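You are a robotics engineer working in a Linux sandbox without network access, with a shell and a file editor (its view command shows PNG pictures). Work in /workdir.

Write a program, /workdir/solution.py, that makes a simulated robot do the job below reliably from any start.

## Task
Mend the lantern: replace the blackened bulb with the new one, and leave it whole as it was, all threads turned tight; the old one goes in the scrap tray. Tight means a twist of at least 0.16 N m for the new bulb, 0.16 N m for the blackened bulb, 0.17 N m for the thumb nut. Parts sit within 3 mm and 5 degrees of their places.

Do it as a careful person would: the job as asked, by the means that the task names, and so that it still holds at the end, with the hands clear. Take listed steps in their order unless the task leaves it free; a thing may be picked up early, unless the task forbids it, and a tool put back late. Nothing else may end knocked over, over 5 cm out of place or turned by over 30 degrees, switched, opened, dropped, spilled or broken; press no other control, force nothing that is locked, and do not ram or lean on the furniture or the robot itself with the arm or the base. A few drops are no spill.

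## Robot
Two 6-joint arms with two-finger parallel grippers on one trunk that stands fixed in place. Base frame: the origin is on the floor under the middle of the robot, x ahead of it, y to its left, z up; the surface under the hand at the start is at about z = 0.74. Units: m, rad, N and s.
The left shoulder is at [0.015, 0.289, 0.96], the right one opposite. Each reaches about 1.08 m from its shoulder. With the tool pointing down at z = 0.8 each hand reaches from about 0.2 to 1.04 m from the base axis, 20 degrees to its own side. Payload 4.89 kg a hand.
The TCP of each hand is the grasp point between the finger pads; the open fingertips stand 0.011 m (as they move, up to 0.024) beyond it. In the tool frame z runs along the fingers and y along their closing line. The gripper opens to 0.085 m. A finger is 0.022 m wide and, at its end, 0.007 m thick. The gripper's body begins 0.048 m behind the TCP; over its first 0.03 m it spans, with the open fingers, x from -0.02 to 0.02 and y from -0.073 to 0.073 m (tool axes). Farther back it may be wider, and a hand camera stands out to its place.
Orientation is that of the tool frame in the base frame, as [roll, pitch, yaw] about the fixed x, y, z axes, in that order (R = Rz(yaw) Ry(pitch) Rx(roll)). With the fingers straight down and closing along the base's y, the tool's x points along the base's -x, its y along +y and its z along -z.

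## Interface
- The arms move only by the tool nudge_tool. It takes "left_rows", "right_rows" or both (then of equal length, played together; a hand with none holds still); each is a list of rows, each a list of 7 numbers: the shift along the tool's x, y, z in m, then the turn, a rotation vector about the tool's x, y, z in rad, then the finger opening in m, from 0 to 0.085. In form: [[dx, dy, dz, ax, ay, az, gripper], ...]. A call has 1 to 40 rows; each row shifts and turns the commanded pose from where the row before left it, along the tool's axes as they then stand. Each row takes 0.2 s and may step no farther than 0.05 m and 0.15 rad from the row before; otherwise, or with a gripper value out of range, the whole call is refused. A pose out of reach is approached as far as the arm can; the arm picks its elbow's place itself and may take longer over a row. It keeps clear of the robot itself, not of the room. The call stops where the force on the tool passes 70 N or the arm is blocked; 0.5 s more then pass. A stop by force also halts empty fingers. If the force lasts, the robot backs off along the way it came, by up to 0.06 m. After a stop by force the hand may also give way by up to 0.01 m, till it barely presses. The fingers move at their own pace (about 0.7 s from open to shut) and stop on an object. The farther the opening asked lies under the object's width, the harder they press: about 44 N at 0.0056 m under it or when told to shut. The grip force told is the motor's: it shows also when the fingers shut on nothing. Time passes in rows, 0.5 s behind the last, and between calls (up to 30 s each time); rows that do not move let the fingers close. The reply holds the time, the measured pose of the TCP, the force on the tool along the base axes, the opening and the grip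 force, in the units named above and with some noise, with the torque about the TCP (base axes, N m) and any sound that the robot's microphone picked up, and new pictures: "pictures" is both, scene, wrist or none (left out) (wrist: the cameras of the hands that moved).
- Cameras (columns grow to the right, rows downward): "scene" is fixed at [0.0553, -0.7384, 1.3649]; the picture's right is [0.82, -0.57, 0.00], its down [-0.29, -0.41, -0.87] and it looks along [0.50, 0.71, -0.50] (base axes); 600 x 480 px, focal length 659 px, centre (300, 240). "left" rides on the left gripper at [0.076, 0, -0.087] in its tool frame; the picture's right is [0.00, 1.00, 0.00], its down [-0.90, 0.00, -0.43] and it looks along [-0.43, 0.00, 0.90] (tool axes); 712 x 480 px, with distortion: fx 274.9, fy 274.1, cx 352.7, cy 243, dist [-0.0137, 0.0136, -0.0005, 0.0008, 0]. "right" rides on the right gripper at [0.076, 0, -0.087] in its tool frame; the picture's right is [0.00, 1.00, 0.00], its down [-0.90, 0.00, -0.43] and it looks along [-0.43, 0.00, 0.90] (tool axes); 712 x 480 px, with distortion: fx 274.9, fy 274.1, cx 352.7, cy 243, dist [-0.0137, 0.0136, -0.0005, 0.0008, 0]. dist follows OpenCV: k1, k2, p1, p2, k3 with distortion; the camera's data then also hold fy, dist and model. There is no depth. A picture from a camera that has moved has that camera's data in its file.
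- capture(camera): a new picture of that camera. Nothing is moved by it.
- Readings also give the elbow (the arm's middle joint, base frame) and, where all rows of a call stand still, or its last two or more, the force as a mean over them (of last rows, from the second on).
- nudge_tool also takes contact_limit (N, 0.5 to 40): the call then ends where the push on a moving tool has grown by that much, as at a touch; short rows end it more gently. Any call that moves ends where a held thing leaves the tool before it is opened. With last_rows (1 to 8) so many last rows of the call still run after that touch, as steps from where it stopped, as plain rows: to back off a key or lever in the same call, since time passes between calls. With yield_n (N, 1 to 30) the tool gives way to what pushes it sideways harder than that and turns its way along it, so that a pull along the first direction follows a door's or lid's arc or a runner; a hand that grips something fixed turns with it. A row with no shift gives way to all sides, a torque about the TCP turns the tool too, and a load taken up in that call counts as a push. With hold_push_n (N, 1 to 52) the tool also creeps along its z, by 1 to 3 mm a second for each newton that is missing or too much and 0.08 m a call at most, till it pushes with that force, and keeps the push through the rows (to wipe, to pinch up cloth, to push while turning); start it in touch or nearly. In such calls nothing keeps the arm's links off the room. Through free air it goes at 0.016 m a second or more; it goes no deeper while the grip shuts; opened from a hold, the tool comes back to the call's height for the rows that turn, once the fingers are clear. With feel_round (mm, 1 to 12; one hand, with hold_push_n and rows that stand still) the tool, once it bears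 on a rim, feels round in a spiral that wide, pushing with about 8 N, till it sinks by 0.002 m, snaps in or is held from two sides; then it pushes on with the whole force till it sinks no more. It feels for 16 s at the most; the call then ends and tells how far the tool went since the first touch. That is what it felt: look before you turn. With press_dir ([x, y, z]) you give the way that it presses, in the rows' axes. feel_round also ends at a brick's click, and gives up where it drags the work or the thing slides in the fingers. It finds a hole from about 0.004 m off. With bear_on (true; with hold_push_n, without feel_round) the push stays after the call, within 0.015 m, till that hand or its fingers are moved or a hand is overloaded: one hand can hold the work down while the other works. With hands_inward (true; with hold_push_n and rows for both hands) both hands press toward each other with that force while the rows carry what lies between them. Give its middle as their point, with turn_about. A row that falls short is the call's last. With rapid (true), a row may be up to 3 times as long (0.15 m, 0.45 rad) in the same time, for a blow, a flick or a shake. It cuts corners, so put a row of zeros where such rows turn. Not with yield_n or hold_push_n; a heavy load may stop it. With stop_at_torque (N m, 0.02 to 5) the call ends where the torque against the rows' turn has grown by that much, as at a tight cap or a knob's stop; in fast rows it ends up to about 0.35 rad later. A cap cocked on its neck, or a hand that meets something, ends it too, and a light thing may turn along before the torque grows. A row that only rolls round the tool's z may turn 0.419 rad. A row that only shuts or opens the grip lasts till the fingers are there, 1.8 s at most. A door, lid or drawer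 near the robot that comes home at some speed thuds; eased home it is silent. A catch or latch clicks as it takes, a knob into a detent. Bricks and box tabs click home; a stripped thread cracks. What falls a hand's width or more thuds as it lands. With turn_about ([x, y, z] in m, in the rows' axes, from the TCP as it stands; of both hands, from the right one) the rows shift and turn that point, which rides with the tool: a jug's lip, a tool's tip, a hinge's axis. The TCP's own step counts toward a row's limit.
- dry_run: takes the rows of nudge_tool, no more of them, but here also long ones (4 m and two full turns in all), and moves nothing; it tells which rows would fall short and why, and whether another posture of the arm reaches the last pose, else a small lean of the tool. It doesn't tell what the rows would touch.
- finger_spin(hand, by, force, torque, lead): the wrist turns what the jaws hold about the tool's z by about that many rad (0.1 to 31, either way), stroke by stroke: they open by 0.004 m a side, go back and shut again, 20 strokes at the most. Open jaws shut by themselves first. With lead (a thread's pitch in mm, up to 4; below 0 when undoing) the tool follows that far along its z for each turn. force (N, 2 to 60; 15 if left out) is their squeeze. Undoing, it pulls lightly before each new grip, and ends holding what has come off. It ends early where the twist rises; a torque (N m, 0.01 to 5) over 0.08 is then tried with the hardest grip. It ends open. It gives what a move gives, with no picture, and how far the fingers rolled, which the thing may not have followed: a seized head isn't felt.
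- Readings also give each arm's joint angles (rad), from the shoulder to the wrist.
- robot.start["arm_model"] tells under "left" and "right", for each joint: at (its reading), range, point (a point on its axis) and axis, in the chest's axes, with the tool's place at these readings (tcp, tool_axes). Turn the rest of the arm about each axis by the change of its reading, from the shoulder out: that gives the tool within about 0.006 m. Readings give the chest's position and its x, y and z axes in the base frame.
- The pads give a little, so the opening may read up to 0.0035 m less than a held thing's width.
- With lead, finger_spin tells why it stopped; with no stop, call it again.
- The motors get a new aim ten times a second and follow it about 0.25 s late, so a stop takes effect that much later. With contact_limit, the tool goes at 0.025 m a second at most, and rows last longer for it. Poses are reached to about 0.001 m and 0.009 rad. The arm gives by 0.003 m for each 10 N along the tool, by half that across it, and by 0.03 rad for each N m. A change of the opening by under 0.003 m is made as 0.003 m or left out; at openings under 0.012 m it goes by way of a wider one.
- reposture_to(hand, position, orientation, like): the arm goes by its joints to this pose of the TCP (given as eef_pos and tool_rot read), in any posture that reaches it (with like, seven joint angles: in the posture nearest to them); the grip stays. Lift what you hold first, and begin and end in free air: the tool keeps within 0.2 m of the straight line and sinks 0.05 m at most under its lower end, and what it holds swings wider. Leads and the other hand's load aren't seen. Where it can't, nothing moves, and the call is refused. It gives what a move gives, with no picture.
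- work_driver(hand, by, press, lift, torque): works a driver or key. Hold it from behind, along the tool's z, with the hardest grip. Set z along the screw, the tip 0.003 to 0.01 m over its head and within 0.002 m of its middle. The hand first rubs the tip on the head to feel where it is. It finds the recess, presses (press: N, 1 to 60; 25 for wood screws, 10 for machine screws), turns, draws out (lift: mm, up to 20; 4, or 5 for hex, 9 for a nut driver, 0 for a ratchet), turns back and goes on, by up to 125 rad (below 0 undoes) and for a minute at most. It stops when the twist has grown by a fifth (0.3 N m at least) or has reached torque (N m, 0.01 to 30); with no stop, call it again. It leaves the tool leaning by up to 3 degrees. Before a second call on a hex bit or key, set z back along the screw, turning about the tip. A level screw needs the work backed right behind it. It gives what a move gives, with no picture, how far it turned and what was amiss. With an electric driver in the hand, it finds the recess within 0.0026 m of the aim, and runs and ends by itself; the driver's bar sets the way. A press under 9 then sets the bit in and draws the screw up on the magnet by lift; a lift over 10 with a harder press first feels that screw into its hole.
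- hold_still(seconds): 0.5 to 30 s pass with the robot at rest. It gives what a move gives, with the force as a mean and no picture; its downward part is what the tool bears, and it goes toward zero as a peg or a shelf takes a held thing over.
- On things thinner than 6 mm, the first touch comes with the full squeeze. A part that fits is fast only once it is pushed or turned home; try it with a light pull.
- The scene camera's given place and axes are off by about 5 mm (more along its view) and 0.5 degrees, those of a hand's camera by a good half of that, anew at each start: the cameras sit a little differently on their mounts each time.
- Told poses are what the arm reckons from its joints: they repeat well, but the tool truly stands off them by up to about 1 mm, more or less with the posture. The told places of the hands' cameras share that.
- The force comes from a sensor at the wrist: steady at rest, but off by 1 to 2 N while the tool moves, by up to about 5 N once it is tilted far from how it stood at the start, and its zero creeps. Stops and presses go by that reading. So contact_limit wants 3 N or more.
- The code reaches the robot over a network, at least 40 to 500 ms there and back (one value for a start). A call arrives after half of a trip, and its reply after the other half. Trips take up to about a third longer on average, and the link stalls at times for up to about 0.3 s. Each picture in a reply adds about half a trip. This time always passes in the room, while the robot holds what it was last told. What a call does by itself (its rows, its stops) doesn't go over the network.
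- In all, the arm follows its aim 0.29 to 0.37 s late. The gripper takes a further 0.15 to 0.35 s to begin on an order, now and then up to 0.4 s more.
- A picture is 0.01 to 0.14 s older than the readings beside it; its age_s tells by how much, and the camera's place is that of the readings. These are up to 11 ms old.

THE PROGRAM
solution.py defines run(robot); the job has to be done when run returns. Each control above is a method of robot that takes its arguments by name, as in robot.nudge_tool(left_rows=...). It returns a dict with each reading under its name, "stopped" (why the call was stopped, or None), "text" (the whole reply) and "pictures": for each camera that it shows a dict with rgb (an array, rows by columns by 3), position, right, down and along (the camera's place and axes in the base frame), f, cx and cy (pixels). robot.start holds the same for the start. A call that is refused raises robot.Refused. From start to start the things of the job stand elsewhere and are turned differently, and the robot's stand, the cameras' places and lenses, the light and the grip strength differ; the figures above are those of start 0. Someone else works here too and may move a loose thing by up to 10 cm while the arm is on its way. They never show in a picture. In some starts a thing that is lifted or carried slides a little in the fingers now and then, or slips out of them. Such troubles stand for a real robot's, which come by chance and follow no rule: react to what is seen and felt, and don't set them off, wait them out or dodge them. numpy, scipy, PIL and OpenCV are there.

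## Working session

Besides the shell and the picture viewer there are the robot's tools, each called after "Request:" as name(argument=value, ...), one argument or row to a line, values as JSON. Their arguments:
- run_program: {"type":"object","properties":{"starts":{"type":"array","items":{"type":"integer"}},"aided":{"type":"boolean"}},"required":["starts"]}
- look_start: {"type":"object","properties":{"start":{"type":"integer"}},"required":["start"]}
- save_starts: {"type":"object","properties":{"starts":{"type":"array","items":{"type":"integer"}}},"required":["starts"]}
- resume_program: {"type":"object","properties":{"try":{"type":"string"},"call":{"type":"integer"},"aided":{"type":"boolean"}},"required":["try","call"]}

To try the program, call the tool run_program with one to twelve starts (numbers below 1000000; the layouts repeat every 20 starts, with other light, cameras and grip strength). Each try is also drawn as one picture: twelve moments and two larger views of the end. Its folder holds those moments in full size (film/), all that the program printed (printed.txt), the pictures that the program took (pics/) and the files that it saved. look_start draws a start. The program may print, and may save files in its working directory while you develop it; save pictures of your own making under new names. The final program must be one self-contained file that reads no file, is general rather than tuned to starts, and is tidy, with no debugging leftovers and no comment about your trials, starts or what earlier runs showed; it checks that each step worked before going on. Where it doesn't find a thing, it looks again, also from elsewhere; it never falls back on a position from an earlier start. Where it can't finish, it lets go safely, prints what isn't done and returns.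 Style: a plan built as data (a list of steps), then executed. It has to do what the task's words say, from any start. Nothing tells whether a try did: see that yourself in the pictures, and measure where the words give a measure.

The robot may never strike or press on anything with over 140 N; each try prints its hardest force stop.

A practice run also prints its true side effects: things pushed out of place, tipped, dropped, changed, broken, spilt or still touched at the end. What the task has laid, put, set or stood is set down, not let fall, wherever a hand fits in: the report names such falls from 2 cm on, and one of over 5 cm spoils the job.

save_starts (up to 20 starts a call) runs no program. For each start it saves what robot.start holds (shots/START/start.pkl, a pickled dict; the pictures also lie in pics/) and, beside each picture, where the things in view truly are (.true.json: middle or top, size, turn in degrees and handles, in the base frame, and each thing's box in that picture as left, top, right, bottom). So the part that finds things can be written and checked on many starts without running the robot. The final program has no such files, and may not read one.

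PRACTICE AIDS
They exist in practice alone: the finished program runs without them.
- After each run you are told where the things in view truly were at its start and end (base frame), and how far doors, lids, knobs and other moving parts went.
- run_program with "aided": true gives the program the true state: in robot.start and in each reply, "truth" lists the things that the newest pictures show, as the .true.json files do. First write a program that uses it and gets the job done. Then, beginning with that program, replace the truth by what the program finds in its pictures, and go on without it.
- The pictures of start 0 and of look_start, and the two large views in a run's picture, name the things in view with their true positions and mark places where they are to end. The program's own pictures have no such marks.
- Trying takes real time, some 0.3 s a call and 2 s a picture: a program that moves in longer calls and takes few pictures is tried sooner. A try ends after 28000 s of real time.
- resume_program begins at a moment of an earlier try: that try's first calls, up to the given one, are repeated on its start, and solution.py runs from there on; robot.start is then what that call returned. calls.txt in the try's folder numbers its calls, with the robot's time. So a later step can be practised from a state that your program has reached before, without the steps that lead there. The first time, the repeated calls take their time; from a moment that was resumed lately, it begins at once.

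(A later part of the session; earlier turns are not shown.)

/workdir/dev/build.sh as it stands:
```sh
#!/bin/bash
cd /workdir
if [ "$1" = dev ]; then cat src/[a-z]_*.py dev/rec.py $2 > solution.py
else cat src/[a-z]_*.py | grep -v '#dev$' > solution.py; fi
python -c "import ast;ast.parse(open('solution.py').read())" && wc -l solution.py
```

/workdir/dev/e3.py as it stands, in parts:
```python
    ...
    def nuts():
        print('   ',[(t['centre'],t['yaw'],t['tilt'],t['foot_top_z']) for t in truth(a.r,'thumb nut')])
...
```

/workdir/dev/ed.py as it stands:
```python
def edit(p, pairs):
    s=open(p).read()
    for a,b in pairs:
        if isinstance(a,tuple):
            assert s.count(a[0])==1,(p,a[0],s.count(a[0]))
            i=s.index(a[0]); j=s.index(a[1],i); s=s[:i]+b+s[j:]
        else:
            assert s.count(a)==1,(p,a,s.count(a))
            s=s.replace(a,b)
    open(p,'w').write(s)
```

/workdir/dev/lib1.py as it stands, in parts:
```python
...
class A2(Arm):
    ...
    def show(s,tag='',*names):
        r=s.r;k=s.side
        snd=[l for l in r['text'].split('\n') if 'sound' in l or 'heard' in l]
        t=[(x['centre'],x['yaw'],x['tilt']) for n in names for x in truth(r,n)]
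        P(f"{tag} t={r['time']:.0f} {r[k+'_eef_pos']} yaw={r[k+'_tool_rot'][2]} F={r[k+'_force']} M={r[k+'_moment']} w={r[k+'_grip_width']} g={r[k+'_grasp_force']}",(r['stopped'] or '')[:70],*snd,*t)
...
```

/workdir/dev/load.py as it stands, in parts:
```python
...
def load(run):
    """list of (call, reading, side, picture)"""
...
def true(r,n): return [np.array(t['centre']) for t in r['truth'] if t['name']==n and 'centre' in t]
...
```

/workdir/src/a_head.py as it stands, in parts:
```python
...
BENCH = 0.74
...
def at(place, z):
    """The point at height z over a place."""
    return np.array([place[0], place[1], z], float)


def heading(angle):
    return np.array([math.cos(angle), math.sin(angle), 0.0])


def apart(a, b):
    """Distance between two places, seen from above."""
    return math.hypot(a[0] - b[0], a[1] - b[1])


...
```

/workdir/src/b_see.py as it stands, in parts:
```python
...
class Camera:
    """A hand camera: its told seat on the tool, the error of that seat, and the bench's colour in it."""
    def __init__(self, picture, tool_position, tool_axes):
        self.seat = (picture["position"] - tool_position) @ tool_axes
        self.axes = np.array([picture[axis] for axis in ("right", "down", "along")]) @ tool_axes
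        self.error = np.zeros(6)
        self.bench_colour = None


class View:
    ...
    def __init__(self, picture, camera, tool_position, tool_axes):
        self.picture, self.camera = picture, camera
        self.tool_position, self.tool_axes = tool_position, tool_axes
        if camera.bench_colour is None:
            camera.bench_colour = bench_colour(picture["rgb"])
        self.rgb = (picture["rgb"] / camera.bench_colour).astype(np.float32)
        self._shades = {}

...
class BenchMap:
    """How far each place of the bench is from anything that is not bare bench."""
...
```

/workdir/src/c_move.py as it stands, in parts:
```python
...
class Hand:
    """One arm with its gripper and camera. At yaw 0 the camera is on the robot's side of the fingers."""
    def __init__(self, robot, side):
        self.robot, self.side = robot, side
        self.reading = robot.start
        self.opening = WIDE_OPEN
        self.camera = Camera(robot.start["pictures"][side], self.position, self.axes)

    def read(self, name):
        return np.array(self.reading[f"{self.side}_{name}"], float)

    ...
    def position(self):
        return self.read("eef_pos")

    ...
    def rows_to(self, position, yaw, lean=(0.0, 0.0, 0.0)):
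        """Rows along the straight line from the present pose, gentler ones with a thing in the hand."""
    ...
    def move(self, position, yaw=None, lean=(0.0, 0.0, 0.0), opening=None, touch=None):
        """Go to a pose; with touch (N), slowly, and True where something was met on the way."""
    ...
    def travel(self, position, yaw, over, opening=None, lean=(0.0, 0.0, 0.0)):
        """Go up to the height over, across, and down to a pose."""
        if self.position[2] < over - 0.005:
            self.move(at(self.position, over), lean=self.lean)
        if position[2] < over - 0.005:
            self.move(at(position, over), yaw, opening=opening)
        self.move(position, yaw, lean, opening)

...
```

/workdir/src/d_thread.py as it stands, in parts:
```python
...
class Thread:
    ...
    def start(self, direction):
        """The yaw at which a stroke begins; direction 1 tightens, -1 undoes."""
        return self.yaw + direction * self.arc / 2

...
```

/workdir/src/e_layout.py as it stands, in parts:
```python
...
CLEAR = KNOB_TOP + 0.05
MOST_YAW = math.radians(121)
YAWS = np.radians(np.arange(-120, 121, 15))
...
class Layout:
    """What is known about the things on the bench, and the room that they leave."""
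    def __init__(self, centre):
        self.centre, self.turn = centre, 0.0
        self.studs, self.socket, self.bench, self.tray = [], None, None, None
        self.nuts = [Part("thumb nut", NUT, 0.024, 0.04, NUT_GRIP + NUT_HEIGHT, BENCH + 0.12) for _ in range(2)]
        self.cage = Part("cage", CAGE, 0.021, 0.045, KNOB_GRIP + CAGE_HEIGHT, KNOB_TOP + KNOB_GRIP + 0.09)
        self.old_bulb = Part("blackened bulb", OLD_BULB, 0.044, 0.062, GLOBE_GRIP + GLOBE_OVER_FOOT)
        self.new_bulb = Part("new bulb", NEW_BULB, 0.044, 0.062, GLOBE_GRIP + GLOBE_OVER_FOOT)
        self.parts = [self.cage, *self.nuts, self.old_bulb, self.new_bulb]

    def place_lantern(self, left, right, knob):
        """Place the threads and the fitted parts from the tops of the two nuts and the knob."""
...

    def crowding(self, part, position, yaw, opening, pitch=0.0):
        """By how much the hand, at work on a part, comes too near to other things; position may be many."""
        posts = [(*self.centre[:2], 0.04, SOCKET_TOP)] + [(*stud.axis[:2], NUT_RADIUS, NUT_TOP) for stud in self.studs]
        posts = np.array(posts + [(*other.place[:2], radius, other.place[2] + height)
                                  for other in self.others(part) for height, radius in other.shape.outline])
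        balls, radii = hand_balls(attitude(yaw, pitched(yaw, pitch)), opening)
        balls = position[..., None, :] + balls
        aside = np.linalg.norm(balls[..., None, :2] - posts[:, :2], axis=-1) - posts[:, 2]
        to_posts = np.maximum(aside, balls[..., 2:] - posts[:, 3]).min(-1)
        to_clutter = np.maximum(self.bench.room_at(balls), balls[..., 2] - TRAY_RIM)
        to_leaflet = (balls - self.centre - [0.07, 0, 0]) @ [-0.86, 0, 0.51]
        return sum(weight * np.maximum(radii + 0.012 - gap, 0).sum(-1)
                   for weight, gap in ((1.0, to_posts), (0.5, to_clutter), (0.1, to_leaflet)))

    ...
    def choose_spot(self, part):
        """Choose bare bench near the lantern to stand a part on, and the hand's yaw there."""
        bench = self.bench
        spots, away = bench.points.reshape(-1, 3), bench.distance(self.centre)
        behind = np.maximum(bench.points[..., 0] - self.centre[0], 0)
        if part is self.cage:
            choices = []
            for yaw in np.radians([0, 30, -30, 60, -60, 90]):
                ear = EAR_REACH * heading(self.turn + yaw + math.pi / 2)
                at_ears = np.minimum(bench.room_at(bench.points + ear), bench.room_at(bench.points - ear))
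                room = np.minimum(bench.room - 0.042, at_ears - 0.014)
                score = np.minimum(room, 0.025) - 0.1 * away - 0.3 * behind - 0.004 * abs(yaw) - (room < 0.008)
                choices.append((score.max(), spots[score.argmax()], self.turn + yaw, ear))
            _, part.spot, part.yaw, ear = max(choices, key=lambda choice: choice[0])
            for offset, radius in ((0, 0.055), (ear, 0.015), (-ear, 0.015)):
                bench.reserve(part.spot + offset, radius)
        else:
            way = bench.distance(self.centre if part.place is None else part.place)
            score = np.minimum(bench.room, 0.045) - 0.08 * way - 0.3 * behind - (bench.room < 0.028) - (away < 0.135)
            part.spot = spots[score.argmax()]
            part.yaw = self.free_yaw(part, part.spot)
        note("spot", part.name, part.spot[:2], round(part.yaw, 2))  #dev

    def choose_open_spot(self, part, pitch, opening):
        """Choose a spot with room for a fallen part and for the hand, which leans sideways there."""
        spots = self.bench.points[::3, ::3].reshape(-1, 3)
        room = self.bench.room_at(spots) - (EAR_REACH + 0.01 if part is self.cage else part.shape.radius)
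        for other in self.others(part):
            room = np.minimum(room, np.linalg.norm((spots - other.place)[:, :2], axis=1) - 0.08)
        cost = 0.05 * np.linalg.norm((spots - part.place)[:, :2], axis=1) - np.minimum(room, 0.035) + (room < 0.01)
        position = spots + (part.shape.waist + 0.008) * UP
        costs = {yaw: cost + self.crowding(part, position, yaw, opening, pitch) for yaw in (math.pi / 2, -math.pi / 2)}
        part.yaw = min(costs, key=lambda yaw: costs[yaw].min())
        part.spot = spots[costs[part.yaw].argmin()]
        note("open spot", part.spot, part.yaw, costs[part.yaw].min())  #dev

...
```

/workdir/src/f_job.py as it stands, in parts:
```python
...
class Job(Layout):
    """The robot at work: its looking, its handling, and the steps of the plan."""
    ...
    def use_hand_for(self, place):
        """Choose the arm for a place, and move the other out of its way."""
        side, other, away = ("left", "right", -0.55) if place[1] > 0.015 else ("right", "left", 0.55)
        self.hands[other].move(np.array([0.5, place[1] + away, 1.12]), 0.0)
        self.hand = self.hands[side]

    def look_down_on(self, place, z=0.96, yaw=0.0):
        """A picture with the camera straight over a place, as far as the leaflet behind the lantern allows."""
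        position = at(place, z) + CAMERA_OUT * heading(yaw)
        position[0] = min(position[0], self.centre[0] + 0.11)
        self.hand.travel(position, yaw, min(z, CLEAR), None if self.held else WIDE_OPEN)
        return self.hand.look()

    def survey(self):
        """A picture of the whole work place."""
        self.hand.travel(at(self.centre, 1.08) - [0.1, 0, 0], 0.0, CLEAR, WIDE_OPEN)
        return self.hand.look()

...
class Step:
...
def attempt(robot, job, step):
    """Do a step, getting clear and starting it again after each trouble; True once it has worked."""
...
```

```bash
cd /workdir; cat > dev/x3.py <<'E'

def _job(robot, side, L, err, colour):
    job = Job.__new__(Job); hand = Hand(robot, side); job.hands = {side: hand}; job.hand = hand; job.held = None
    robot._side = side
    L = at(L, BENCH); Layout.__init__(job, L); hand.camera.error = np.array(err); hand.camera.bench_colour = np.array(colour)
    job.place_lantern(L + [0, .062, 0], L - [0, .062, 0], L)
    return job
def _exp(robot):
    if 'left' in robot.start['pictures']:
        job = _job(robot, 'left', (0.713, 0.1402), [-0.0038, -0.0022, 0.0038, -0.0033, 0.0015, 0.004], [188.33, 168.22, 144.4])
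        P = {'c': (0.604, 0.097), 0: (0.67, 0.25), 1: (0.56, -0.05), 'o': (0.69, 0.33), 'n': (0.54, 0.17)}
    else:
        job = _job(robot, 'right', (0.6133, -0.06), [0.0034, -0.0009, -0.0005, -0.0017, 0.0048, 0.0015], [127.36, 116.22, 98.45])
        P = {'c': (0.49, 0.08), 0: (0.431, -0.082), 1: (0.47, -0.173), 'o': (0.611, 0.137), 'n': (0.467, -0.083)}
    for part, key in zip(job.parts, ('c', 0, 1, 'o', 'n')):
        part.place = at(P[key], BENCH); part.over = max(part.over, CLEAR)
    job.socket.rise = job.studs[0].rise = job.studs[1].rise = None
    job.bench = BenchMap(job.survey(), job.centre)
    for step in (Step('old', Job.scrap_old_bulb, tries=3), Step('cage', Job.locate, (job.cage,), 3), Step('nut0', Job.locate, (job.nuts[0],), 3), Step('nut1', Job.locate, (job.nuts[1],), 3), Step('new', Job.put_bulb_in, tries=3)):
        job.bench = BenchMap(job.survey(), job.centre)
        print(step.what, attempt(robot, job, step))
    job.survey()
_run = _exp
E
dev/build.sh dev dev/x3.py
```

```text
1574 solution.py
```

Request:
resume_program(
  try="014_start21",
  call=326,
  aided=true,
)

```text
start 21: the program ran to its end; ended at 1258 s after 277 calls; force stops 0; side effects: none; picture: runs/016_start21/film.png
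truly, at the start (base frame, m): caged glass middle [0.713, 0.14, 0.824], turned -90.0 degrees; new bulb middle [0.608, 0.276, 0.781], turned -81.0 degrees; thumb nut middle [0.713, 0.202, 0.782], turned -90.0 degrees; thumb nut middle [0.713, 0.078, 0.782], turned -90.0 degrees; blackened bulb middle [0.713, 0.14, 0.807], turned -90.0 degrees; scrap tray top [0.678, -0.03, 0.744], turned 90.0 degrees; bulb holder middle [0.613, 0.246, 0.75], turned -81.0 degrees; brown mailer right inner wall middle [0.643, 0.467, 0.741], turned to 0.0 degrees (shut 90.0, open 0.0); brown mailer right wall top middle [0.643, 0.504, 0.741], turned to 0.0 degrees (shut 90.0, open 0.0); scrap tray middle [0.678, -0.03, 0.757], turned -90.0 degrees; brown mailer right front ear middle [0.556, 0.556, 0.741], turned to -0.0 degrees (shut 90.0, open 0.0); brown mailer right outer wall middle [0.643, 0.542, 0.741], turned to -0.0 degrees (shut 90.0, open 0.0); green bus bar middle [0.738, -0.155, 0.747], turned 0.0 degrees; socket lid middle [0.822, 0.445, 0.794], turned to -0.0 degrees (shut 0.0, open 115.0); brown bus bar middle [0.738, -0.195, 0.747], turned 0.0 degrees; strip gland middle [0.678, -0.287, 0.752], turned -180.0 degrees
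truly, at the end (base frame, m): caged glass middle [0.604, 0.097, 0.794], turned -91.0 degrees; new bulb middle [0.713, 0.14, 0.807], turned -145.0 degrees; thumb nut middle [0.753, 0.274, 0.747], turned 143.0 degrees; thumb nut middle [0.537, 0.002, 0.747], turned -108.0 degrees; blackened bulb middle [0.677, -0.03, 0.781], turned 76.0 degrees; scrap tray top [0.678, -0.03, 0.744], turned 90.0 degrees; bulb holder middle [0.613, 0.246, 0.75], turned -81.0 degrees; scrap tray middle [0.678, -0.03, 0.757], turned -90.0 degrees; strip gland middle [0.678, -0.287, 0.752], turned -180.0 degrees; terminal block middle [0.673, -0.365, 0.747], turned -90.0 degrees; rocker switch middle [0.673, -0.42, 0.753], turned -90.0 degrees; blue bus bar middle [0.738, -0.235, 0.747], turned 0.0 degrees; brown bus bar middle [0.738, -0.195, 0.747], turned 0.0 degrees; green bus bar middle [0.738, -0.155, 0.747], turned 0.0 degrees; strip base middle [0.768, -0.435, 0.769], turned -90.0 degrees
truly, parts that move: brown mailer right inner wall turns from 90 (shut) to 0 (open) degrees: 0 at the start, 0 to 0 on the way, 0 at the end; brown mailer right wall top turns from 90 (shut) to 0 (open) degrees: 0 at the start, 0 to 0 on the way, 0 at the end; brown mailer right front ear turns from 90 (shut) to 0 (open) degrees: -0 at the start, -0 to -0 on the way, -0 at the end; brown mailer right outer wall turns from 90 (shut) to 0 (open) degrees: -0 at the start, -0 to -0 on the way, -0 at the end; socket lid turns from 0 (shut) to 115 (open) degrees: -0 at the start, -0 to -0 on the way, -0 at the end; brown mailer right back ear turns from 90 (shut) to 0 (open) degrees: 0 at the start, 0 to 0 on the way, 0 at the end; brown mailer right lid wing turns from 90 (shut) to 0 (open) degrees: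 0 at the start, 0 to 0 on the way, 0 at the end; brown mailer back wall turns from 90 (shut) to 0 (open) degrees: -0 at the start, -0 to -0 on the way, -0 at the end
old True
cage True
nut0 True
Trying to nut1: the hand did not get to where it was sent
Trying to back off: the hand did not get to where it was sent
Trying to nut1: the hand did not get to where it was sent
Trying to back off: the hand did not get to where it was sent
nut1 True
new True
```

```bash
cd /workdir; grep -v '^# tighten' runs/016_start21/log.txt | awk '/STEP nut0/,/STEP new/' | sed -e 's/ F[-0-9.,]* M[-0-9.,]*//' -e 's/the force on the tool changed by as much/touch/' -e 's/ nud / /' | grep -v '^[0-9]* t[0-9]* *[-0-9.,]*,9[68][0-9.]* y[-0.]* w0.08[0-9]* g[0-9.]* *$' | cut -c1-190 | head -120
```

```text
# STEP nut0
55 t783  711.3,250.7,979.4 y0.00 w0.0847 g0.0 
56 t784  711.3,250.3,979.8 y0.00 w0.0847 g0.1 
57 t786  736.4,272.3,979.5 y0.00 w0.0847 g0.0 
58 t787  736.9,272.7,979.5 y0.00 w0.0847 g0.0 
59 t788  771.0,272.5,959.6 y-0.00 w0.0847 g0.1 
60 t789  771.2,272.9,959.8 y0.00 w0.0847 g0.0 
62 t792  770.9,422.5,959.9 y-0.00 w0.0847 g0.0 
65 t798  772.3,122.5,959.8 y-0.00 w0.0847 g0.2 
# pose [695.1188 272.6125 752.    ] 0.74 90 -175 [0.8834 0.8421 0.8474 0.859 ]
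# free 1.0
# grip 0.011 Grip(position=array([0.6887, 0.2721, 0.7696]), yaw=np.float64(0.08726646259971638), pitch=np.float64(-0.3490658503988659), turn=np.float64(1.3962634015954636), opening=0.0419999
67 t804  687.9,272.0,927.3 y0.09 w0.0422 g0.2 
68 t812 contact=6 689.0,272.2,769.8 y0.09 w0.0422 g0.0 
69 t814  688.9,272.2,769.8 y0.09 w0.0248 g43.1  n(697,273,752,94,90)
70 t816 contact=12 689.0,272.2,799.7 y0.09 w0.0248 g43.1  n(697,273,782,94,90)
# open spot [0.753  0.2882 0.74  ] 1.5708 -0.0148
71 t818  688.4,272.2,927.8 y0.09 w0.0248 g42.3  n(697,273,910,94,90)
72 t821  752.8,288.7,927.9 y1.58 w0.0248 g42.7  n(753,291,908,165,70) SLIP[-1.6  0.2 19.5]->[-2.3 -0.2 19.9],tilt90->70
73 t824  753.7,288.3,801.5 y1.57 w0.0248 g43.3  n(754,273,790,143,10) SLIP[-2.3 -0.2 19.9]->[-2.3 -0.3 19. ],tilt70->10
74 t827 contact=4 753.3,288.0,761.6 y1.57 w0.0248 g43.2 STOP touch n(753,272,750,143,10)
75 t828 contact=4 753.2,288.0,761.6 y1.57 w0.0248 g42.6 STOP touch
76 t830  753.2,288.0,761.6 y1.57 w0.0425 g0.1  n(753,274,747,143,0)
77 t831  752.8,288.0,811.2 y1.57 w0.0425 g0.0 
78 t833  752.7,287.6,928.5 y1.57 w0.0425 g0.0 
81 t839  823.0,274.4,959.1 y0.00 w0.0847 g0.0 
82 t840  822.8,274.4,959.1 y0.00 w0.0847 g0.1 
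87 t849  822.2,123.9,959.4 y0.00 w0.0847 g0.1 
88 t850  822.6,123.8,959.1 y0.00 w0.0847 g0.0 
# pose [752.7563 274.7563 749.75  ] 0.74 0 -180 [0.9317 0.8974 0.892  0.922 ]
# bore off [0. 0. 0.]
# free 1.0
90 t856  824.0,275.0,959.8 y0.00 w0.0847 g0.2 
# bore off [0. 0. 0.]
# stands thumb nut [ 0.2331 -0.1617 14.    ]
91 t859  612.4,141.6,1080.3 y0.00 w0.0847 g0.0 
92 t860  612.8,141.6,1080.3 y0.00 w0.0847 g0.1 
# STEP nut1
93 t862  599.3,-51.3,980.4 y-0.01 w0.0847 g0.1 
94 t864  599.4,-50.8,980.4 y-0.01 w0.0847 g0.1 
99 t870  617.5,68.5,959.7 y-0.00 w0.0847 g0.1 
100 t872  617.5,68.5,959.7 y-0.00 w0.0847 g0.1 
# pose [541.4938 -81.2437 744.25  ] 0.74 180 -180 [0.9371 0.9086 0.8613 0.9179]
# free 0.9895
# grip 0.016 Grip(position=array([ 0.5415, -0.0748,  0.7665]), yaw=np.float64(-1.5707963267948966), pitch=-0.3490658503988659, turn=1.3962634015954636, opening=0.041999999999999996)
105 t885  541.8,-74.4,927.6 y-1.57 w0.0425 g0.1 
106 t893 contact=6 540.3,-74.0,766.5 y-1.57 w0.0425 g0.0 
107 t895  540.2,-74.0,766.7 y-1.57 w0.0248 g43.1  n(540,-82,747,102,180)
108 t897 contact=12 540.6,-74.0,796.8 y-1.57 w0.0248 g42.9  n(541,-82,777,102,180)
# open spot [ 0.537  -0.0118  0.74  ] -1.5708 -0.0036
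109 t899  540.7,-74.1,928.0 y-1.57 w0.0248 g43.0  n(541,-82,908,102,180)
110 t901  537.9,-12.3,927.8 y-1.57 w0.0248 g42.7  n(538,-13,906,103,160) SLIP[-0.8 -0.3 21.2]->[-0.7  0.1 21.8],tilt180->160
111 t904  536.1,-11.8,802.0 y-1.58 w0.0248 g42.7  n(536,6,790,140,100) SLIP[-0.7  0.1 21.8]->[-1.5 -0.2 21.4],tilt160->100
112 t906 contact=4 536.8,-11.4,764.6 y-1.58 w0.0248 g42.6 STOP touch n(537,7,753,151,96) SLIP[-1.5 -0.2 21.4]->[-0.8  0.2 21.7],tilt100->96
113 t908 contact=4 537.2,-11.7,764.1 y-1.58 w0.0248 g42.8 STOP touch n(537,6,753,173,91) SLIP[-0.8  0.2 21.7]->[-0.7 -0.2 20.9],tilt96->91
114 t909  537.2,-11.7,764.4 y-1.58 w0.0433 g0.0  n(534,6,752,179,90)
115 t910  537.4,-12.0,814.1 y-1.58 w0.0433 g0.0 
116 t912  537.0,-13.0,928.8 y-1.58 w0.0433 g0.1 
117 t914  543.8,-11.9,936.5 y-1.17 w0.0847 g0.1 
# TROUBLE nut1 : the hand did not get to where it was sent
118 t915  543.7,-11.9,936.4 y-1.17 w0.0847 g0.0 
119 t916  543.7,-11.9,936.5 y-1.17 w0.0847 g0.0 
120 t918 contact=15 543.7,-11.9,936.5 y-1.17 w0.0847 g0.0 
# TROUBLE back off : the hand did not get to where it was sent
# STEP nut1
123 t923  575.0,9.0,979.7 y0.00 w0.0847 g0.1 
124 t924  575.1,9.0,979.7 y0.00 w0.0847 g0.0 
129 t932  459.7,9.1,959.8 y-0.00 w0.0847 g0.0 
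130 t934  460.1,9.5,959.8 y-0.00 w0.0847 g0.1 
131 t936  610.4,-140.6,959.5 y0.01 w0.0847 g0.0 
132 t937  610.3,-140.3,959.8 y0.01 w0.0847 g0.1 
# pose [534.4      9.1625 752.    ] 0.74 90 90 [0.862  0.88   0.8297 0.8418]
# free 1.0
# grip 0.0197 Grip(position=array([0.5344, 0.0092, 0.7708]), yaw=np.float64(-1.5707963267948966), pitch=-0.0, turn=0.0, opening=0.041999999999999996)
133 t944  535.4,9.5,927.6 y-1.58 w0.0422 g0.0 
134 t951 contact=6 534.1,9.7,770.7 y-1.58 w0.0422 g0.1 
135 t953  534.1,9.7,770.9 y-1.58 w0.0248 g42.4  n(534,6,752,-180,90)
136 t955 contact=12 534.1,9.7,800.6 y-1.58 w0.0248 g42.5  n(534,6,782,180,90)
# open spot [ 0.549  -0.0118  0.74  ] 1.5708 -0.0337
137 t958  534.5,9.9,928.5 y-1.58 w0.0248 g42.9  n(535,6,910,-180,90)
138 t963  549.7,-11.9,928.1 y1.57 w0.0248 g42.6  n(550,-8,909,1,90)
139 t965  548.4,-11.6,801.2 y1.57 w0.0248 g42.7  n(548,-8,782,1,90)
140 t968 contact=4 548.4,-11.6,770.8 y1.57 w0.0248 g42.5 STOP touch n(548,-8,752,0,90)
141 t969 contact=4 548.2,-11.5,770.8 y1.57 w0.0248 g43.4 STOP touch
142 t971  548.2,-11.5,770.9 y1.57 w0.0425 g0.1 
143 t972  548.9,-11.8,820.7 y1.57 w0.0425 g0.1 
144 t974  548.8,-11.6,928.1 y1.57 w0.0425 g0.1 
145 t977  589.7,-11.8,979.5 y0.00 w0.0851 g0.1 
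146 t978  589.7,-11.8,979.5 y0.00 w0.0851 g0.0 
148 t981  624.8,-10.9,959.8 y0.00 w0.0851 g0.1 
150 t984  624.7,140.0,960.6 y-0.01 w0.0851 g0.0 
151 t986  474.7,-10.8,959.8 y0.01 w0.0851 g0.0 
152 t987  474.9,-10.4,959.9 y0.00 w0.0851 g0.2 
153 t990  623.4,-161.2,959.6 y-0.00 w0.0851 g0.0 
154 t991  623.7,-160.9,959.6 y-0.00 w0.0851 g0.1 
# pose [548.8875  -9.6687 752.    ] 0.74 90 -90 [0.8543 0.864  0.8132 0.8466]
# free 1.0
# grip 0.0047 Grip(position=array([ 0.5489, -0.0161,  0.7696]), yaw=np.float64(1.5707963267948966), pitch=np.float64(-0.3490658503988659), turn=np.float64(1.3962634015954636), opening=0.0419
155 t997  548.3,-16.6,928.6 y1.58 w0.0422 g0.1 
156 t1004 contact=6 548.8,-15.5,769.1 y1.57 w0.0422 g0.0 
157 t1007  548.7,-15.6,769.1 y1.57 w0.0248 g42.3 
158 t1009 contact=12 548.5,-15.5,799.4 y1.57 w0.0248 g42.9  n(548,-8,782,0,90)
# open spot [ 0.537  -0.0118  0.74  ] -1.5708 -0.0065
159 t1011  549.0,-16.1,927.8 y1.57 w0.0248 g42.7  n(549,-8,911,0,90)
160 t1017  537.2,-12.1,928.6 y-1.58 w0.0248 g42.5  n(537,-14,910,-135,70) SLIP[-1.3  0.7 18.7]->[-2.  -0.2 18.6],tilt90->70
161 t1019  536.7,-11.8,801.5 y-1.57 w0.0248 g42.8  n(537,4,790,-108,10) SLIP[-2.  -0.2 18.6]->[-2.   0.3 19.4],tilt70->10
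162 t1022 contact=4 536.8,-11.4,761.8 y-1.57 w0.0248 g42.7 STOP touch n(537,4,751,-108,10)
163 t1024 contact=4 536.8,-11.4,761.8 y-1.57 w0.0248 g42.9 STOP touch
164 t1025  536.8,-11.4,761.8 y-1.57 w0.0425 g0.1  n(537,2,747,-108,0)
165 t1027  536.7,-11.4,811.9 y-1.57 w0.0425 g0.1 
166 t1028  536.5,-12.4,928.3 y-1.57 w0.0425 g0.1 
167 t1030  544.4,-12.1,937.3 y-1.17 w0.0851 g0.1 
# TROUBLE nut1 : the hand did not get to where it was sent
168 t1031  544.4,-12.1,937.3 y-1.17 w0.0851 g0.1 
169 t1032  544.4,-12.1,937.3 y-1.17 w0.0851 g0.1 
170 t1034 contact=15 544.4,-12.1,937.3 y-1.17 w0.0851 g0.1 
# TROUBLE back off : the hand did not get to where it was sent
# STEP nut1
172 t1038  577.9,-12.1,979.4 y0.00 w0.0851 g0.0 
173 t1040  613.2,3.4,959.9 y0.00 w0.0851 g0.1 
```

```bash
cd /workdir; ls runs/016_start21; grep -n 'joint' runs/016_start21/calls.txt | head -3; sed -n '440,447p' runs/016_start21/calls.txt | cut -c1-250; python - <<'E'
import pickle
S=pickle.load(open('/workdir/runs/016_start21/log.pkl','rb'))
for n,r,p in S:
    if 90<n<135 or n>165 and n<180: print(n,r['left_eef_pos'],r['left_joint angles'],r['left_elbow'])
st=pickle.load(open('/workdir/shots/1/start.pkl','rb'))
for j in st['arm_model']['left']['joints'] if 'joints' in st['arm_model']['left'] else [st['arm_model']['left']]: print(j)
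E
grep -v '^# tighten' runs/016_start21/log.txt | awk '/STEP new/,0' | sed -e 's/ F[-0-9.,]* M[-0-9.,]*//' -e 's/the force on the tool changed by as much/touch/' -e 's/ nud / /' | grep  '^#\|N(' | cut -c1-170 | head -42
```

```text
calls.txt
film
film.png
log.pkl
log.txt
pics
printed.txt
solution.py
440 909.1 s nudge_tool
441 910.4 s nudge_tool
442 911.9 s nudge_tool
443 914.1 s nudge_tool
444 915.2 s nudge_tool
445 916.4 s nudge_tool
446 917.5 s nudge_tool
447 920.8 s nudge_tool
92 [0.6128, 0.1416, 1.0803] [0.25, 0.274, 0.0, 1.417, 1.691, 1.573, 0.25] [0.17, 0.3849, 1.3691]
94 [0.5994, -0.0508, 0.9804] [0.527, 0.555, 0.0, 1.271, 1.824, 1.566, 0.52] [0.2501, 0.3009, 1.321]
96 [0.5829, -0.0816, 0.9801] [0.579, 0.579, 0.0, 1.232, 1.808, 1.574, 0.581] [0.2509, 0.2867, 1.3159]
98 [0.6178, -0.081, 0.9601] [0.552, 0.648, 0.0, 1.173, 1.826, 1.567, 0.552] [0.2749, 0.28, 1.2989]
100 [0.6175, 0.0685, 0.9597] [0.36, 0.44, 0.0, 1.503, 1.939, 1.574, 0.36] [0.2269, 0.35, 1.3449]
102 [0.4673, -0.0813, 0.9604] [0.681, 0.41, 0.0, 1.545, 1.951, 1.573, 0.681] [0.1869, 0.3079, 1.3502]
104 [0.6175, -0.2319, 0.9611] [0.705, 0.984, 0.0, 0.565, 1.555, 1.569, 0.707] [0.325, 0.1851, 1.1948]
122 [0.5788, -0.0121, 0.9802] [0.494, 0.459, 0.0, 1.419, 1.878, 1.566, 0.49] [0.2219, 0.325, 1.3409]
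124 [0.5751, 0.009, 0.9797] [0.469, 0.424, 0.0, 1.473, 1.894, 1.574, 0.476] [0.212, 0.335, 1.3471]
126 [0.6108, 0.009, 0.9603] [0.443, 0.501, 0.0, 1.408, 1.909, 1.567, 0.44] [0.2421, 0.3262, 1.3329]
128 [0.6101, 0.1587, 0.9604] [0.223, 0.326, 0.0, 1.665, 1.993, 1.573, 0.227] [0.191, 0.3829, 1.3631]
130 [0.4601, 0.0095, 0.9598] [0.562, 0.246, 0.0, 1.775, 2.025, 1.569, 0.557] [0.144, 0.359, 1.372]
132 [0.6103, -0.1403, 0.9598] [0.623, 0.747, 0.0, 1.004, 1.747, 1.573, 0.628] [0.29, 0.2461, 1.272]
172 [0.5779, -0.0121, 0.9794] [0.496, 0.457, 0.0, 1.422, 1.88, 1.573, 0.497] [0.222, 0.324, 1.3409]
174 [0.613, 0.0035, 0.96] [0.452, 0.513, 0.0, 1.389, 1.902, 1.573, 0.452] [0.2448, 0.3229, 1.3299]
176 [0.6134, 0.1526, 0.96] [0.23, 0.339, 0.0, 1.649, 1.99, 1.569, 0.23] [0.196, 0.3809, 1.361]
178 [0.4637, 0.0036, 0.9595] [0.567, 0.262, 0.0, 1.754, 2.018, 1.569, 0.567] [0.1491, 0.355, 1.3698]
{'at': [-0.26023, 0.12723, 0.0, 1.59314, 1.72089, 1.57027, -0.26023], 'range': [[-2.96706, 2.96706], [-1.65806, 1.95477], [0.0, 0.0], [0.03491, 2.86234], [-1.15192, 4.76475], [-2.96706, 2.96706], [-3.05433, 3.05433]], 'point': [[0.06, 0.42, 0.0], [0.0955, 0.2866, 0.0], [0.0955, 0.2866, 0.0], [0.1139, 0.4271, 0.4216], [0.4885, 0.5269, 0.3631], [0.5212, 0.4041, 0.3631], [0.6179, 0.4298, 0.2631]], 'axis': [[0.0, 0.0, -1.0], [-0.2573, 0.9663, 0.0], [0.0, 0.0, 0.0], [-0.2573, 0.9663, 0.0], [0.2573, -0.9663, 0.0], [0.9663, 0.2573, 0.0004], [-0.0006, 0.0005, 1.0]], 'slides': [False, False, False, False, False, False, False], 'tcp': [0.618, 0.4298, 0.1211], 'tool_axes': [[-1.0, 0.0, -0.0006], [0.0, 1.0, -0.0005], [0.0006, -0.0005, -1.0]]}
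# STEP new
# socket 0.22924733 1.1627645
# spot new bulb [0.545  0.2242] 0.26
# pose [509.9538 134.4975 762.8648] 0.74 77 -120 [0.817  0.8038 0.9212 0.8052]
# free 0.7465
# grip 0.0274 Grip(position=array([0.5079, 0.1309, 0.7746]), yaw=np.float64(1.0471975511965976), pitch=np.float64(-0.33597588100890846), turn=np.float64(1.343903524035633
205 t1102  508.0,130.7,773.9 y1.05 w0.0444 g42.6  N(517,147,760,-40,78)
206 t1104 contact=12 507.8,131.1,803.9 y1.05 w0.0444 g42.6  N(517,147,789,-40,78)
# open spot [0.537  0.3362 0.74  ] 1.5708 -0.0248
207 t1107  507.1,131.2,928.1 y1.05 w0.0444 g42.8  N(516,148,913,-40,78)
208 t1110  537.2,335.9,928.1 y1.57 w0.0444 g42.5  N(537,349,908,-22,58) SLIP[-13.    0.3  19.3]->[-13.1   0.3  20.1],tilt78->58
209 t1112  537.3,336.6,834.9 y1.57 w0.0444 g42.7  N(537,327,813,-37,1) SLIP[-13.1   0.3  20.1]->[-13.4   0.3  19.8],tilt58->1
210 t1115 contact=4 536.2,337.0,798.6 y1.57 w0.0444 g42.5 STOP touch N(536,328,777,-37,1)
212 t1118  536.1,336.9,798.6 y1.57 w0.0629 g0.0  N(537,328,777,-37,0)
# pose [536.3129 328.7154 791.5   ] 0.74 0 -180 [0.9264 0.7771 0.9116 0.8315]
# free 1.0
# stands new bulb [ 0.5001 -0.6284 50.9881]
# globe [0.2221 0.0748 0.2445]
235 t1160  536.5,328.2,799.4 y0.00 w0.0444 g42.8  N(537,328,777,-38,0)
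236 t1162 contact=12 536.6,328.0,828.9 y0.00 w0.0444 g42.6  N(537,328,807,-38,0)
237 t1164  536.3,329.3,927.6 y0.00 w0.0444 g43.4  N(536,329,905,-38,0)
238 t1167  713.0,138.9,929.5 y1.20 w0.0444 g42.5  N(713,139,907,31,0)
239 t1169  713.0,140.6,863.7 y1.20 w0.0444 g42.6  N(713,141,841,31,0)
# held bulb [-0.275  -0.0119  7.7   ]
241 t1171  713.0,140.4,853.6 y1.21 w0.0444 g43.1  N(713,141,831,31,0)
242 t1172  712.7,139.6,853.5 y1.20 w0.0444 g42.6  N(713,140,831,31,1)
243 t1174  713.0,140.5,852.2 y1.21 w0.0444 g42.6  N(713,141,830,31,0)
244 t1176 contact=5 713.1,140.1,838.7 y1.20 w0.0444 g42.2 STOP touch N(713,140,816,31,0)
# inserted [0.1948 0.1417 9.4995]
245 t1180 stop_at=0.2 turn_ab=[-0.0, 0.0, -0.0] 713.0,140.3,837.2 y-1.20 w0.0444 g42.5  N(713,140,815,-106,0)
# start_thread 0.0082 0.0 True
249 t1192 stop_at=0.28 713.0,139.4,835.8 y-1.21 w0.0444 g42.7  N(713,140,813,116,0)
252 t1202 stop_at=0.28 713.1,139.9,833.5 y-1.20 w0.0437 g42.5  N(713,140,812,-22,0)
255 t1212 stop_at=0.28 713.1,139.4,833.4 y-1.20 w0.0448 g43.2  N(713,140,811,-159,0)
258 t1222 stop_at=0.28 713.3,139.7,831.9 y-1.20 w0.0437 g42.3  N(713,140,809,64,0)
259 t1224  712.9,140.1,831.3 y1.20 w0.0581 g0.0  N(713,140,809,63,0)
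261 t1232 stop_at=0.13 713.0,140.4,830.0 y-1.20 w0.0444 g42.3  N(713,140,808,-74,0)
264 t1240 stop_at=0.13 712.2,140.2,829.0 y0.19 w0.0444 g42.7 STOP the torque grew by the amount asked; the N(713,140,807,-132,0)
265 t1241  712.2,140.2,829.0 y0.13 w0.0444 g42.6  N(713,140,807,-135,0)
266 t1242  712.2,140.3,829.0 y0.09 w0.0444 g42.9  N(713,140,807,-138,0)
267 t1244  712.2,140.3,829.0 y0.06 w0.0444 g42.5  N(713,140,807,-139,0)
268 t1245  712.2,140.3,828.9 y0.04 w0.0444 g43.0  N(713,140,807,-140,0)
```

```bash
cd /workdir; cat > dev/x4.py <<'E'

def _exp(robot):
    hand = Hand.__new__(Hand); hand.robot = robot; hand.side = 'left'; hand.reading = robot.start; hand.opening = 0.085
    print(hand.position, hand.yaw, hand.lean, hand.read('joint angles'))
    for what, rows in (('as it went', hand.rows_to(np.array([0.578, -0.012, 0.98]), 0.0)), ('unlean', hand.rows_to(hand.position, hand.yaw))):
        r = robot.dry_run(left_rows=[[float(x) for x in row] for row in rows]); print(what, r['text'][:500])
    rows = hand.rows_to(np.array([0.578, -0.012, 0.98]), 0.0)
    r = robot.nudge_tool(left_rows=[[float(x) for x in row] for row in rows], pictures='scene'); print(r['stopped'], r['left_joint angles'], r['text'][:400])
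_run = _exp
E
dev/build.sh dev dev/x4.py
```

```text
1560 solution.py
```

Request:
resume_program(
  try="016_start21",
  call=442,
)

```text
start 21: the program ran to its end; ended at 915 s after 3 calls; force stops 0; side effects: none; picture: runs/017_start21/film.png
truly, at the start (base frame, m): caged glass middle [0.713, 0.14, 0.824], turned -90.0 degrees; new bulb middle [0.608, 0.276, 0.781], turned -81.0 degrees; thumb nut middle [0.713, 0.202, 0.782], turned -90.0 degrees; thumb nut middle [0.713, 0.078, 0.782], turned -90.0 degrees; blackened bulb middle [0.713, 0.14, 0.807], turned -90.0 degrees; scrap tray top [0.678, -0.03, 0.744], turned 90.0 degrees; bulb holder middle [0.613, 0.246, 0.75], turned -81.0 degrees; brown mailer right inner wall middle [0.643, 0.467, 0.741], turned to 0.0 degrees (shut 90.0, open 0.0); brown mailer right wall top middle [0.643, 0.504, 0.741], turned to 0.0 degrees (shut 90.0, open 0.0); scrap tray middle [0.678, -0.03, 0.757], turned -90.0 degrees; brown mailer right front ear middle [0.556, 0.556, 0.741], turned to -0.0 degrees (shut 90.0, open 0.0); brown mailer right outer wall middle [0.643, 0.542, 0.741], turned to -0.0 degrees (shut 90.0, open 0.0); green bus bar middle [0.738, -0.155, 0.747], turned 0.0 degrees; socket lid middle [0.822, 0.445, 0.794], turned to -0.0 degrees (shut 0.0, open 115.0); brown bus bar middle [0.738, -0.195, 0.747], turned 0.0 degrees; strip gland middle [0.678, -0.287, 0.752], turned -180.0 degrees
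truly, at the end (base frame, m): caged glass middle [0.604, 0.097, 0.794], turned -91.0 degrees; new bulb middle [0.518, 0.147, 0.76], turned -39.0 degrees; thumb nut middle [0.753, 0.274, 0.747], turned 143.0 degrees; thumb nut middle [0.534, 0.006, 0.752], turned 179.0 degrees; blackened bulb middle [0.677, -0.03, 0.781], turned 76.0 degrees; scrap tray top [0.678, -0.03, 0.744], turned 90.0 degrees; scrap tray middle [0.678, -0.03, 0.757], turned -90.0 degrees; green bus bar middle [0.738, -0.155, 0.747], turned 0.0 degrees; bulb holder middle [0.613, 0.246, 0.75], turned -81.0 degrees; brown bus bar middle [0.738, -0.195, 0.747], turned 0.0 degrees; blue bus bar middle [0.738, -0.235, 0.747], turned 0.0 degrees; strip gland middle [0.678, -0.287, 0.752], turned -180.0 degrees; terminal block middle [0.673, -0.365, 0.747], turned -90.0 degrees; rocker switch middle [0.673, -0.42, 0.753], turned -90.0 degrees; cartridge fuse middle [0.883, -0.21, 0.76], turned -90.0 degrees; fuse block middle [0.883, -0.21, 0.747], turned -90.0 degrees
truly, parts that move: brown mailer right inner wall turns from 90 (shut) to 0 (open) degrees: 0 at the start, 0 to 0 on the way, 0 at the end; brown mailer right wall top turns from 90 (shut) to 0 (open) degrees: 0 at the start, 0 to 0 on the way, 0 at the end; brown mailer right front ear turns from 90 (shut) to 0 (open) degrees: -0 at the start, -0 to -0 on the way, -0 at the end; brown mailer right outer wall turns from 90 (shut) to 0 (open) degrees: -0 at the start, -0 to -0 on the way, -0 at the end; socket lid turns from 0 (shut) to 115 (open) degrees: -0 at the start, -0 to -0 on the way, -0 at the end; brown mailer right back ear turns from 90 (shut) to 0 (open) degrees: 0 at the start, 0 to 0 on the way, 0 at the end; brown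 mailer right lid wing turns from 90 (shut) to 0 (open) degrees: 0 at the start, 0 to 0 on the way, 0 at the end; brown mailer lid turns from 90 (shut) to 0 (open) degrees: -0 at the start, -0 to -0 on the way, -0 at the end
[ 0.537  -0.0129  0.9288] -1.5746786448251413 [ 1.042  -0.0031  0.    ] [ 0.764  0.932  0.     0.862  0.925  2.246 -0.489]
as it went left hand would fall short: row 3 (row 3: the arm would meet the other arm; short by 0.003 m and 0.087 rad; another posture of the arm reaches the last pose)
unlean every row is in reach
None [0.735, 0.836, 0.0, 0.969, 1.122, 2.176, -0.354] time: 914.8
left_eef_pos: [0.5439, -0.0124, 0.9366]
left_tool_rot: [2.843, -0.839, 1.967]
left_force: [-1.8, -2.8, -0.6]
left_moment: [0.32, -0.2, -0.19]
left_grip_width: 0.0847
left_grasp_force: 0.1
left_joint angles: [0.735, 0.836, 0.0, 0.969, 1.122, 2.176, -0.354]
left_elbow: [0.289, 0.2031, 1.245]
left hand out of reach, approached as far as the arm can: row 3 (row 3: the arm would meet the ot
```

```bash
cd /workdir; python - <<'E'
import pickle,glob,json
for s in range(20):
    st=pickle.load(open(f'shots/{s}/start.pkl','rb'))
    if s==0: print([k for k in st])
    T=json.load(open(glob.glob(f'shots/{s}/**/*scene*.true.json',recursive=True)[0]))
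    T=T if isinstance(T,list) else T.get('things',T)
    g=lambda n:[t['centre'][:2] for t in T if t['name']==n and 'centre' in t][:1]
    print(s,g('caged glass'),g('new bulb'),g('scrap tray'),st['chest position'],st['arm_model']['left']['point'][0],st['arm_model']['right']['point'][0])
E
python - <<'E'
exec(open('/workdir/dev/ed.py').read())
edit('/workdir/src/c_move.py',[
('''        self.camera = Camera(robot.start["pictures"][side], self.position, self.axes)
''','''        self.camera = Camera(robot.start["pictures"][side], self.position, self.axes)
        self.pivot = np.add(robot.start["chest position"], robot.start["arm_model"][side]["point"][0])
'''),
('''            self.move(at(self.position, over), lean=self.lean)
''','''            self.move(at(self.position, over), lean=self.lean)
        if np.linalg.norm(self.lean) > 0.1:
            self.move(self.position)
'''),
])
edit('/workdir/src/e_layout.py',[
('MOST_YAW =','REACH = 0.86         # of an arm from its pivot, seen from above\nMOST_YAW ='),
('self.studs, self.socket, self.bench, self.tray = [], None, None, None','self.studs, self.socket, self.bench, self.tray, self.pivot = [], None, None, None, None'),
('''    def crowding(self''','''    def overreach(self, places):
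        """How far places lie beyond the reach of the arm at work."""
        return np.maximum(np.linalg.norm((places - self.pivot)[..., :2], axis=-1) - REACH, 0)

    def crowding(self'''),
('''        behind = np.maximum(bench.points[..., 0] - self.centre[0], 0)
''','''        far = 0.3 * np.maximum(bench.points[..., 0] - self.centre[0], 0) + self.overreach(bench.points + [0.04, 0, 0])
'''),
('- 0.1 * away - 0.3 * behind - 0.004','- 0.1 * away - far - 0.004'),
('- 0.08 * way - 0.3 * behind -','- 0.08 * way - far -'),
('''        costs = {yaw: cost + self.crowding(part, position, yaw, opening, pitch) for yaw in (math.pi / 2, -math.pi / 2)}
''','''        costs = {yaw: cost + self.crowding(part, position, yaw, opening, pitch)
                 + 5 * self.overreach(spots + 0.25 * math.sin(max(pitch, 0)) * heading(yaw))
                 for yaw in (math.pi / 2, -math.pi / 2)}
'''),
])
edit('/workdir/src/f_job.py',[
('("left", "right", -0.55) if place[1] > 0.015 else ("right", "left", 0.55)','("left", "right", -0.65) if place[1] > 0.015 else ("right", "left", 0.65)'),
('np.array([0.5, place[1] + away, 1.12]), 0.0)\n        self.hand = self.hands[side]','np.array([0.45, place[1] + away, 1.12]), 0.0)\n        self.hand, self.pivot = self.hands[side], self.hands[side].pivot'),
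('''as far as the leaflet behind the lantern allows."""''','''as far as the arm's reach and the leaflet allow."""'''),
('''        position[0] = min(position[0], self.centre[0] + 0.11)
''','''        position[0] = min(position[0], self.centre[0] + 0.11)
        position -= at(position - self.pivot, 0) * self.overreach(position) / apart(position, self.pivot)
'''),
])
s=open('/workdir/dev/x3.py').read()
s=s.replace("    job = Job.__new__(Job); hand","    robot.start['arm_model'] = {'left': {'point': [[0.06, 0.42, 0]]}, 'right': {'point': [[0.06, -0.42, 0]]}}; robot.start['chest position'] = [0, 0, 0.96]\n    job = Job.__new__(Job); hand")
s=s.replace("    job.place_lantern(","    job.pivot = hand.pivot\n    o = Hand.__new__(Hand); o.robot = robot; o.side = 'left' if side == 'right' else 'right'; o.reading = robot.start; o.opening = 0.085\n    o.move(np.array([0.45, L[1] + (0.65 if side == 'right' else -0.65), 1.12]), 0.0)\n    job.place_lantern(")
open('/workdir/dev/x3.py','w').write(s)
E
cat > dev/show.sh <<'E'
#!/bin/bash
# show.sh RUN [from-pattern] [to-pattern]: notes and changes of the truth only
awk "/${2:-.}/,/${3:-^ZZZ}/" /workdir/runs/$1/log.txt | grep -v '^# tighten\|^# bore\|^# tray\|^# socket' | sed -e 's/ F[-0-9.,]* M[-0-9.,]*//' -e 's/the force on the tool changed by as much/touch/' -e 's/ nud / /' -e 's/np.float64//g' -e 's/\(\.[0-9][0-9][0-9]\)[0-9]*/\1/g' -e 's/SLIP\[[^]]*\]->\[[^]]*\],/SL/' | grep '^#\|[CNOn](\|STOP' | tr -s ' ' | cut -c1-${W:-140}
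E
chmod +x dev/show.sh; dev/build.sh dev dev/x3.py
```

```text
['stopped', 'text', 'time', 'left_eef_pos', 'left_tool_rot', 'left_force', 'left_moment', 'left_grip_width', 'left_grasp_force', 'left_joint angles', 'left_elbow', 'right_eef_pos', 'right_tool_rot', 'right_force', 'right_moment', 'right_grip_width', 'right_grasp_force', 'right_joint angles', 'right_elbow', 'chest position', 'chest axes', 'pictures', 'arm_model']
0 [[0.563, -0.06]] [[0.392, -0.011]] [[0.528, -0.23]] [-0.0, 0.0002, 0.96] [0.06, 0.42, 0.0] [0.06, -0.42, 0.0]
1 [[0.713, 0.14]] [[0.608, 0.275]] [[0.678, -0.03]] [0.0, 0.0001, 0.96] [0.06, 0.42, 0.0] [0.06, -0.42, 0.0]
2 [[0.663, 0.04]] [[0.567, 0.17]] [[0.648, -0.106]] [0.0, -0.0002, 0.9599] [0.06, 0.42, 0.0] [0.06, -0.42, 0.0]
3 [[0.613, -0.06]] [[0.479, 0.027]] [[0.578, -0.23]] [-0.0001, -0.0001, 0.9598] [0.06, 0.42, 0.0] [0.06, -0.42, 0.0]
4 [[0.613, 0.04]] [[0.441, 0.047]] [] [0.0001, 0.0001, 0.96] [0.06, 0.42, 0.0] [0.06, -0.42, 0.0]
5 [[0.613, 0.09]] [[0.496, 0.166]] [[0.578, -0.08]] [-0.0001, -0.0001, 0.96] [0.06, 0.42, 0.0] [0.06, -0.42, 0.0]
6 [[0.613, 0.04]] [[0.465, 0.1]] [[0.578, -0.13]] [-0.0, -0.0002, 0.9601] [0.06, 0.42, 0.0] [0.06, -0.42, 0.0]
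7 [[0.563, 0.09]] [[0.466, 0.097]] [[0.6, -0.062]] [0.0001, -0.0001, 0.96] [0.06, 0.42, 0.0] [0.06, -0.42, 0.0]
8 [[0.663, 0.09]] [[0.49, 0.072]] [[0.628, -0.08]] [0.0001, -0.0002, 0.9601] [0.06, 0.42, 0.0] [0.06, -0.42, 0.0]
9 [[0.613, 0.04]] [[0.455, 0.095]] [[0.578, -0.13]] [-0.0002, -0.0, 0.9603] [0.06, 0.42, 0.0] [0.06, -0.42, 0.0]
10 [[0.613, 0.04]] [[0.494, 0.129]] [[0.65, -0.113]] [-0.0001, 0.0001, 0.9601] [0.06, 0.42, 0.0] [0.06, -0.42, 0.0]
11 [[0.613, 0.04]] [[0.508, 0.131]] [[0.578, -0.13]] [-0.0001, 0.0001, 0.9599] [0.06, 0.42, 0.0] [0.06, -0.42, 0.0]
12 [[0.663, -0.01]] [[0.504, 0.033]] [] [-0.0001, 0.0, 0.96] [0.06, 0.42, 0.0] [0.06, -0.42, 0.0]
13 [[0.563, 0.04]] [[0.386, 0.05]] [[0.528, -0.13]] [-0.0, 0.0, 0.9599] [0.06, 0.42, 0.0] [0.06, -0.42, 0.0]
14 [[0.663, -0.06]] [[0.534, 0.011]] [] [-0.0001, 0.0, 0.96] [0.06, 0.42, 0.0] [0.06, -0.42, 0.0]
15 [[0.613, -0.06]] [[0.468, -0.117]] [[0.578, -0.23]] [-0.0, 0.0, 0.96] [0.06, 0.42, 0.0] [0.06, -0.42, 0.0]
16 [[0.563, -0.06]] [[0.445, 0.01]] [[0.528, -0.23]] [0.0001, -0.0, 0.96] [0.06, 0.42, 0.0] [0.06, -0.42, 0.0]
17 [[0.613, 0.09]] [[0.491, 0.205]] [[0.578, -0.08]] [-0.0001, 0.0001, 0.96] [0.06, 0.42, 0.0] [0.06, -0.42, 0.0]
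18 [[0.563, -0.01]] [[0.467, 0.02]] [[0.528, -0.18]] [0.0, -0.0, 0.9601] [0.06, 0.42, 0.0] [0.06, -0.42, 0.0]
19 [[0.563, 0.14]] [[0.389, 0.165]] [[0.528, -0.03]] [0.0001, 0.0002, 0.9601] [0.06, 0.42, 0.0] [0.06, -0.42, 0.0]
1589 solution.py
```

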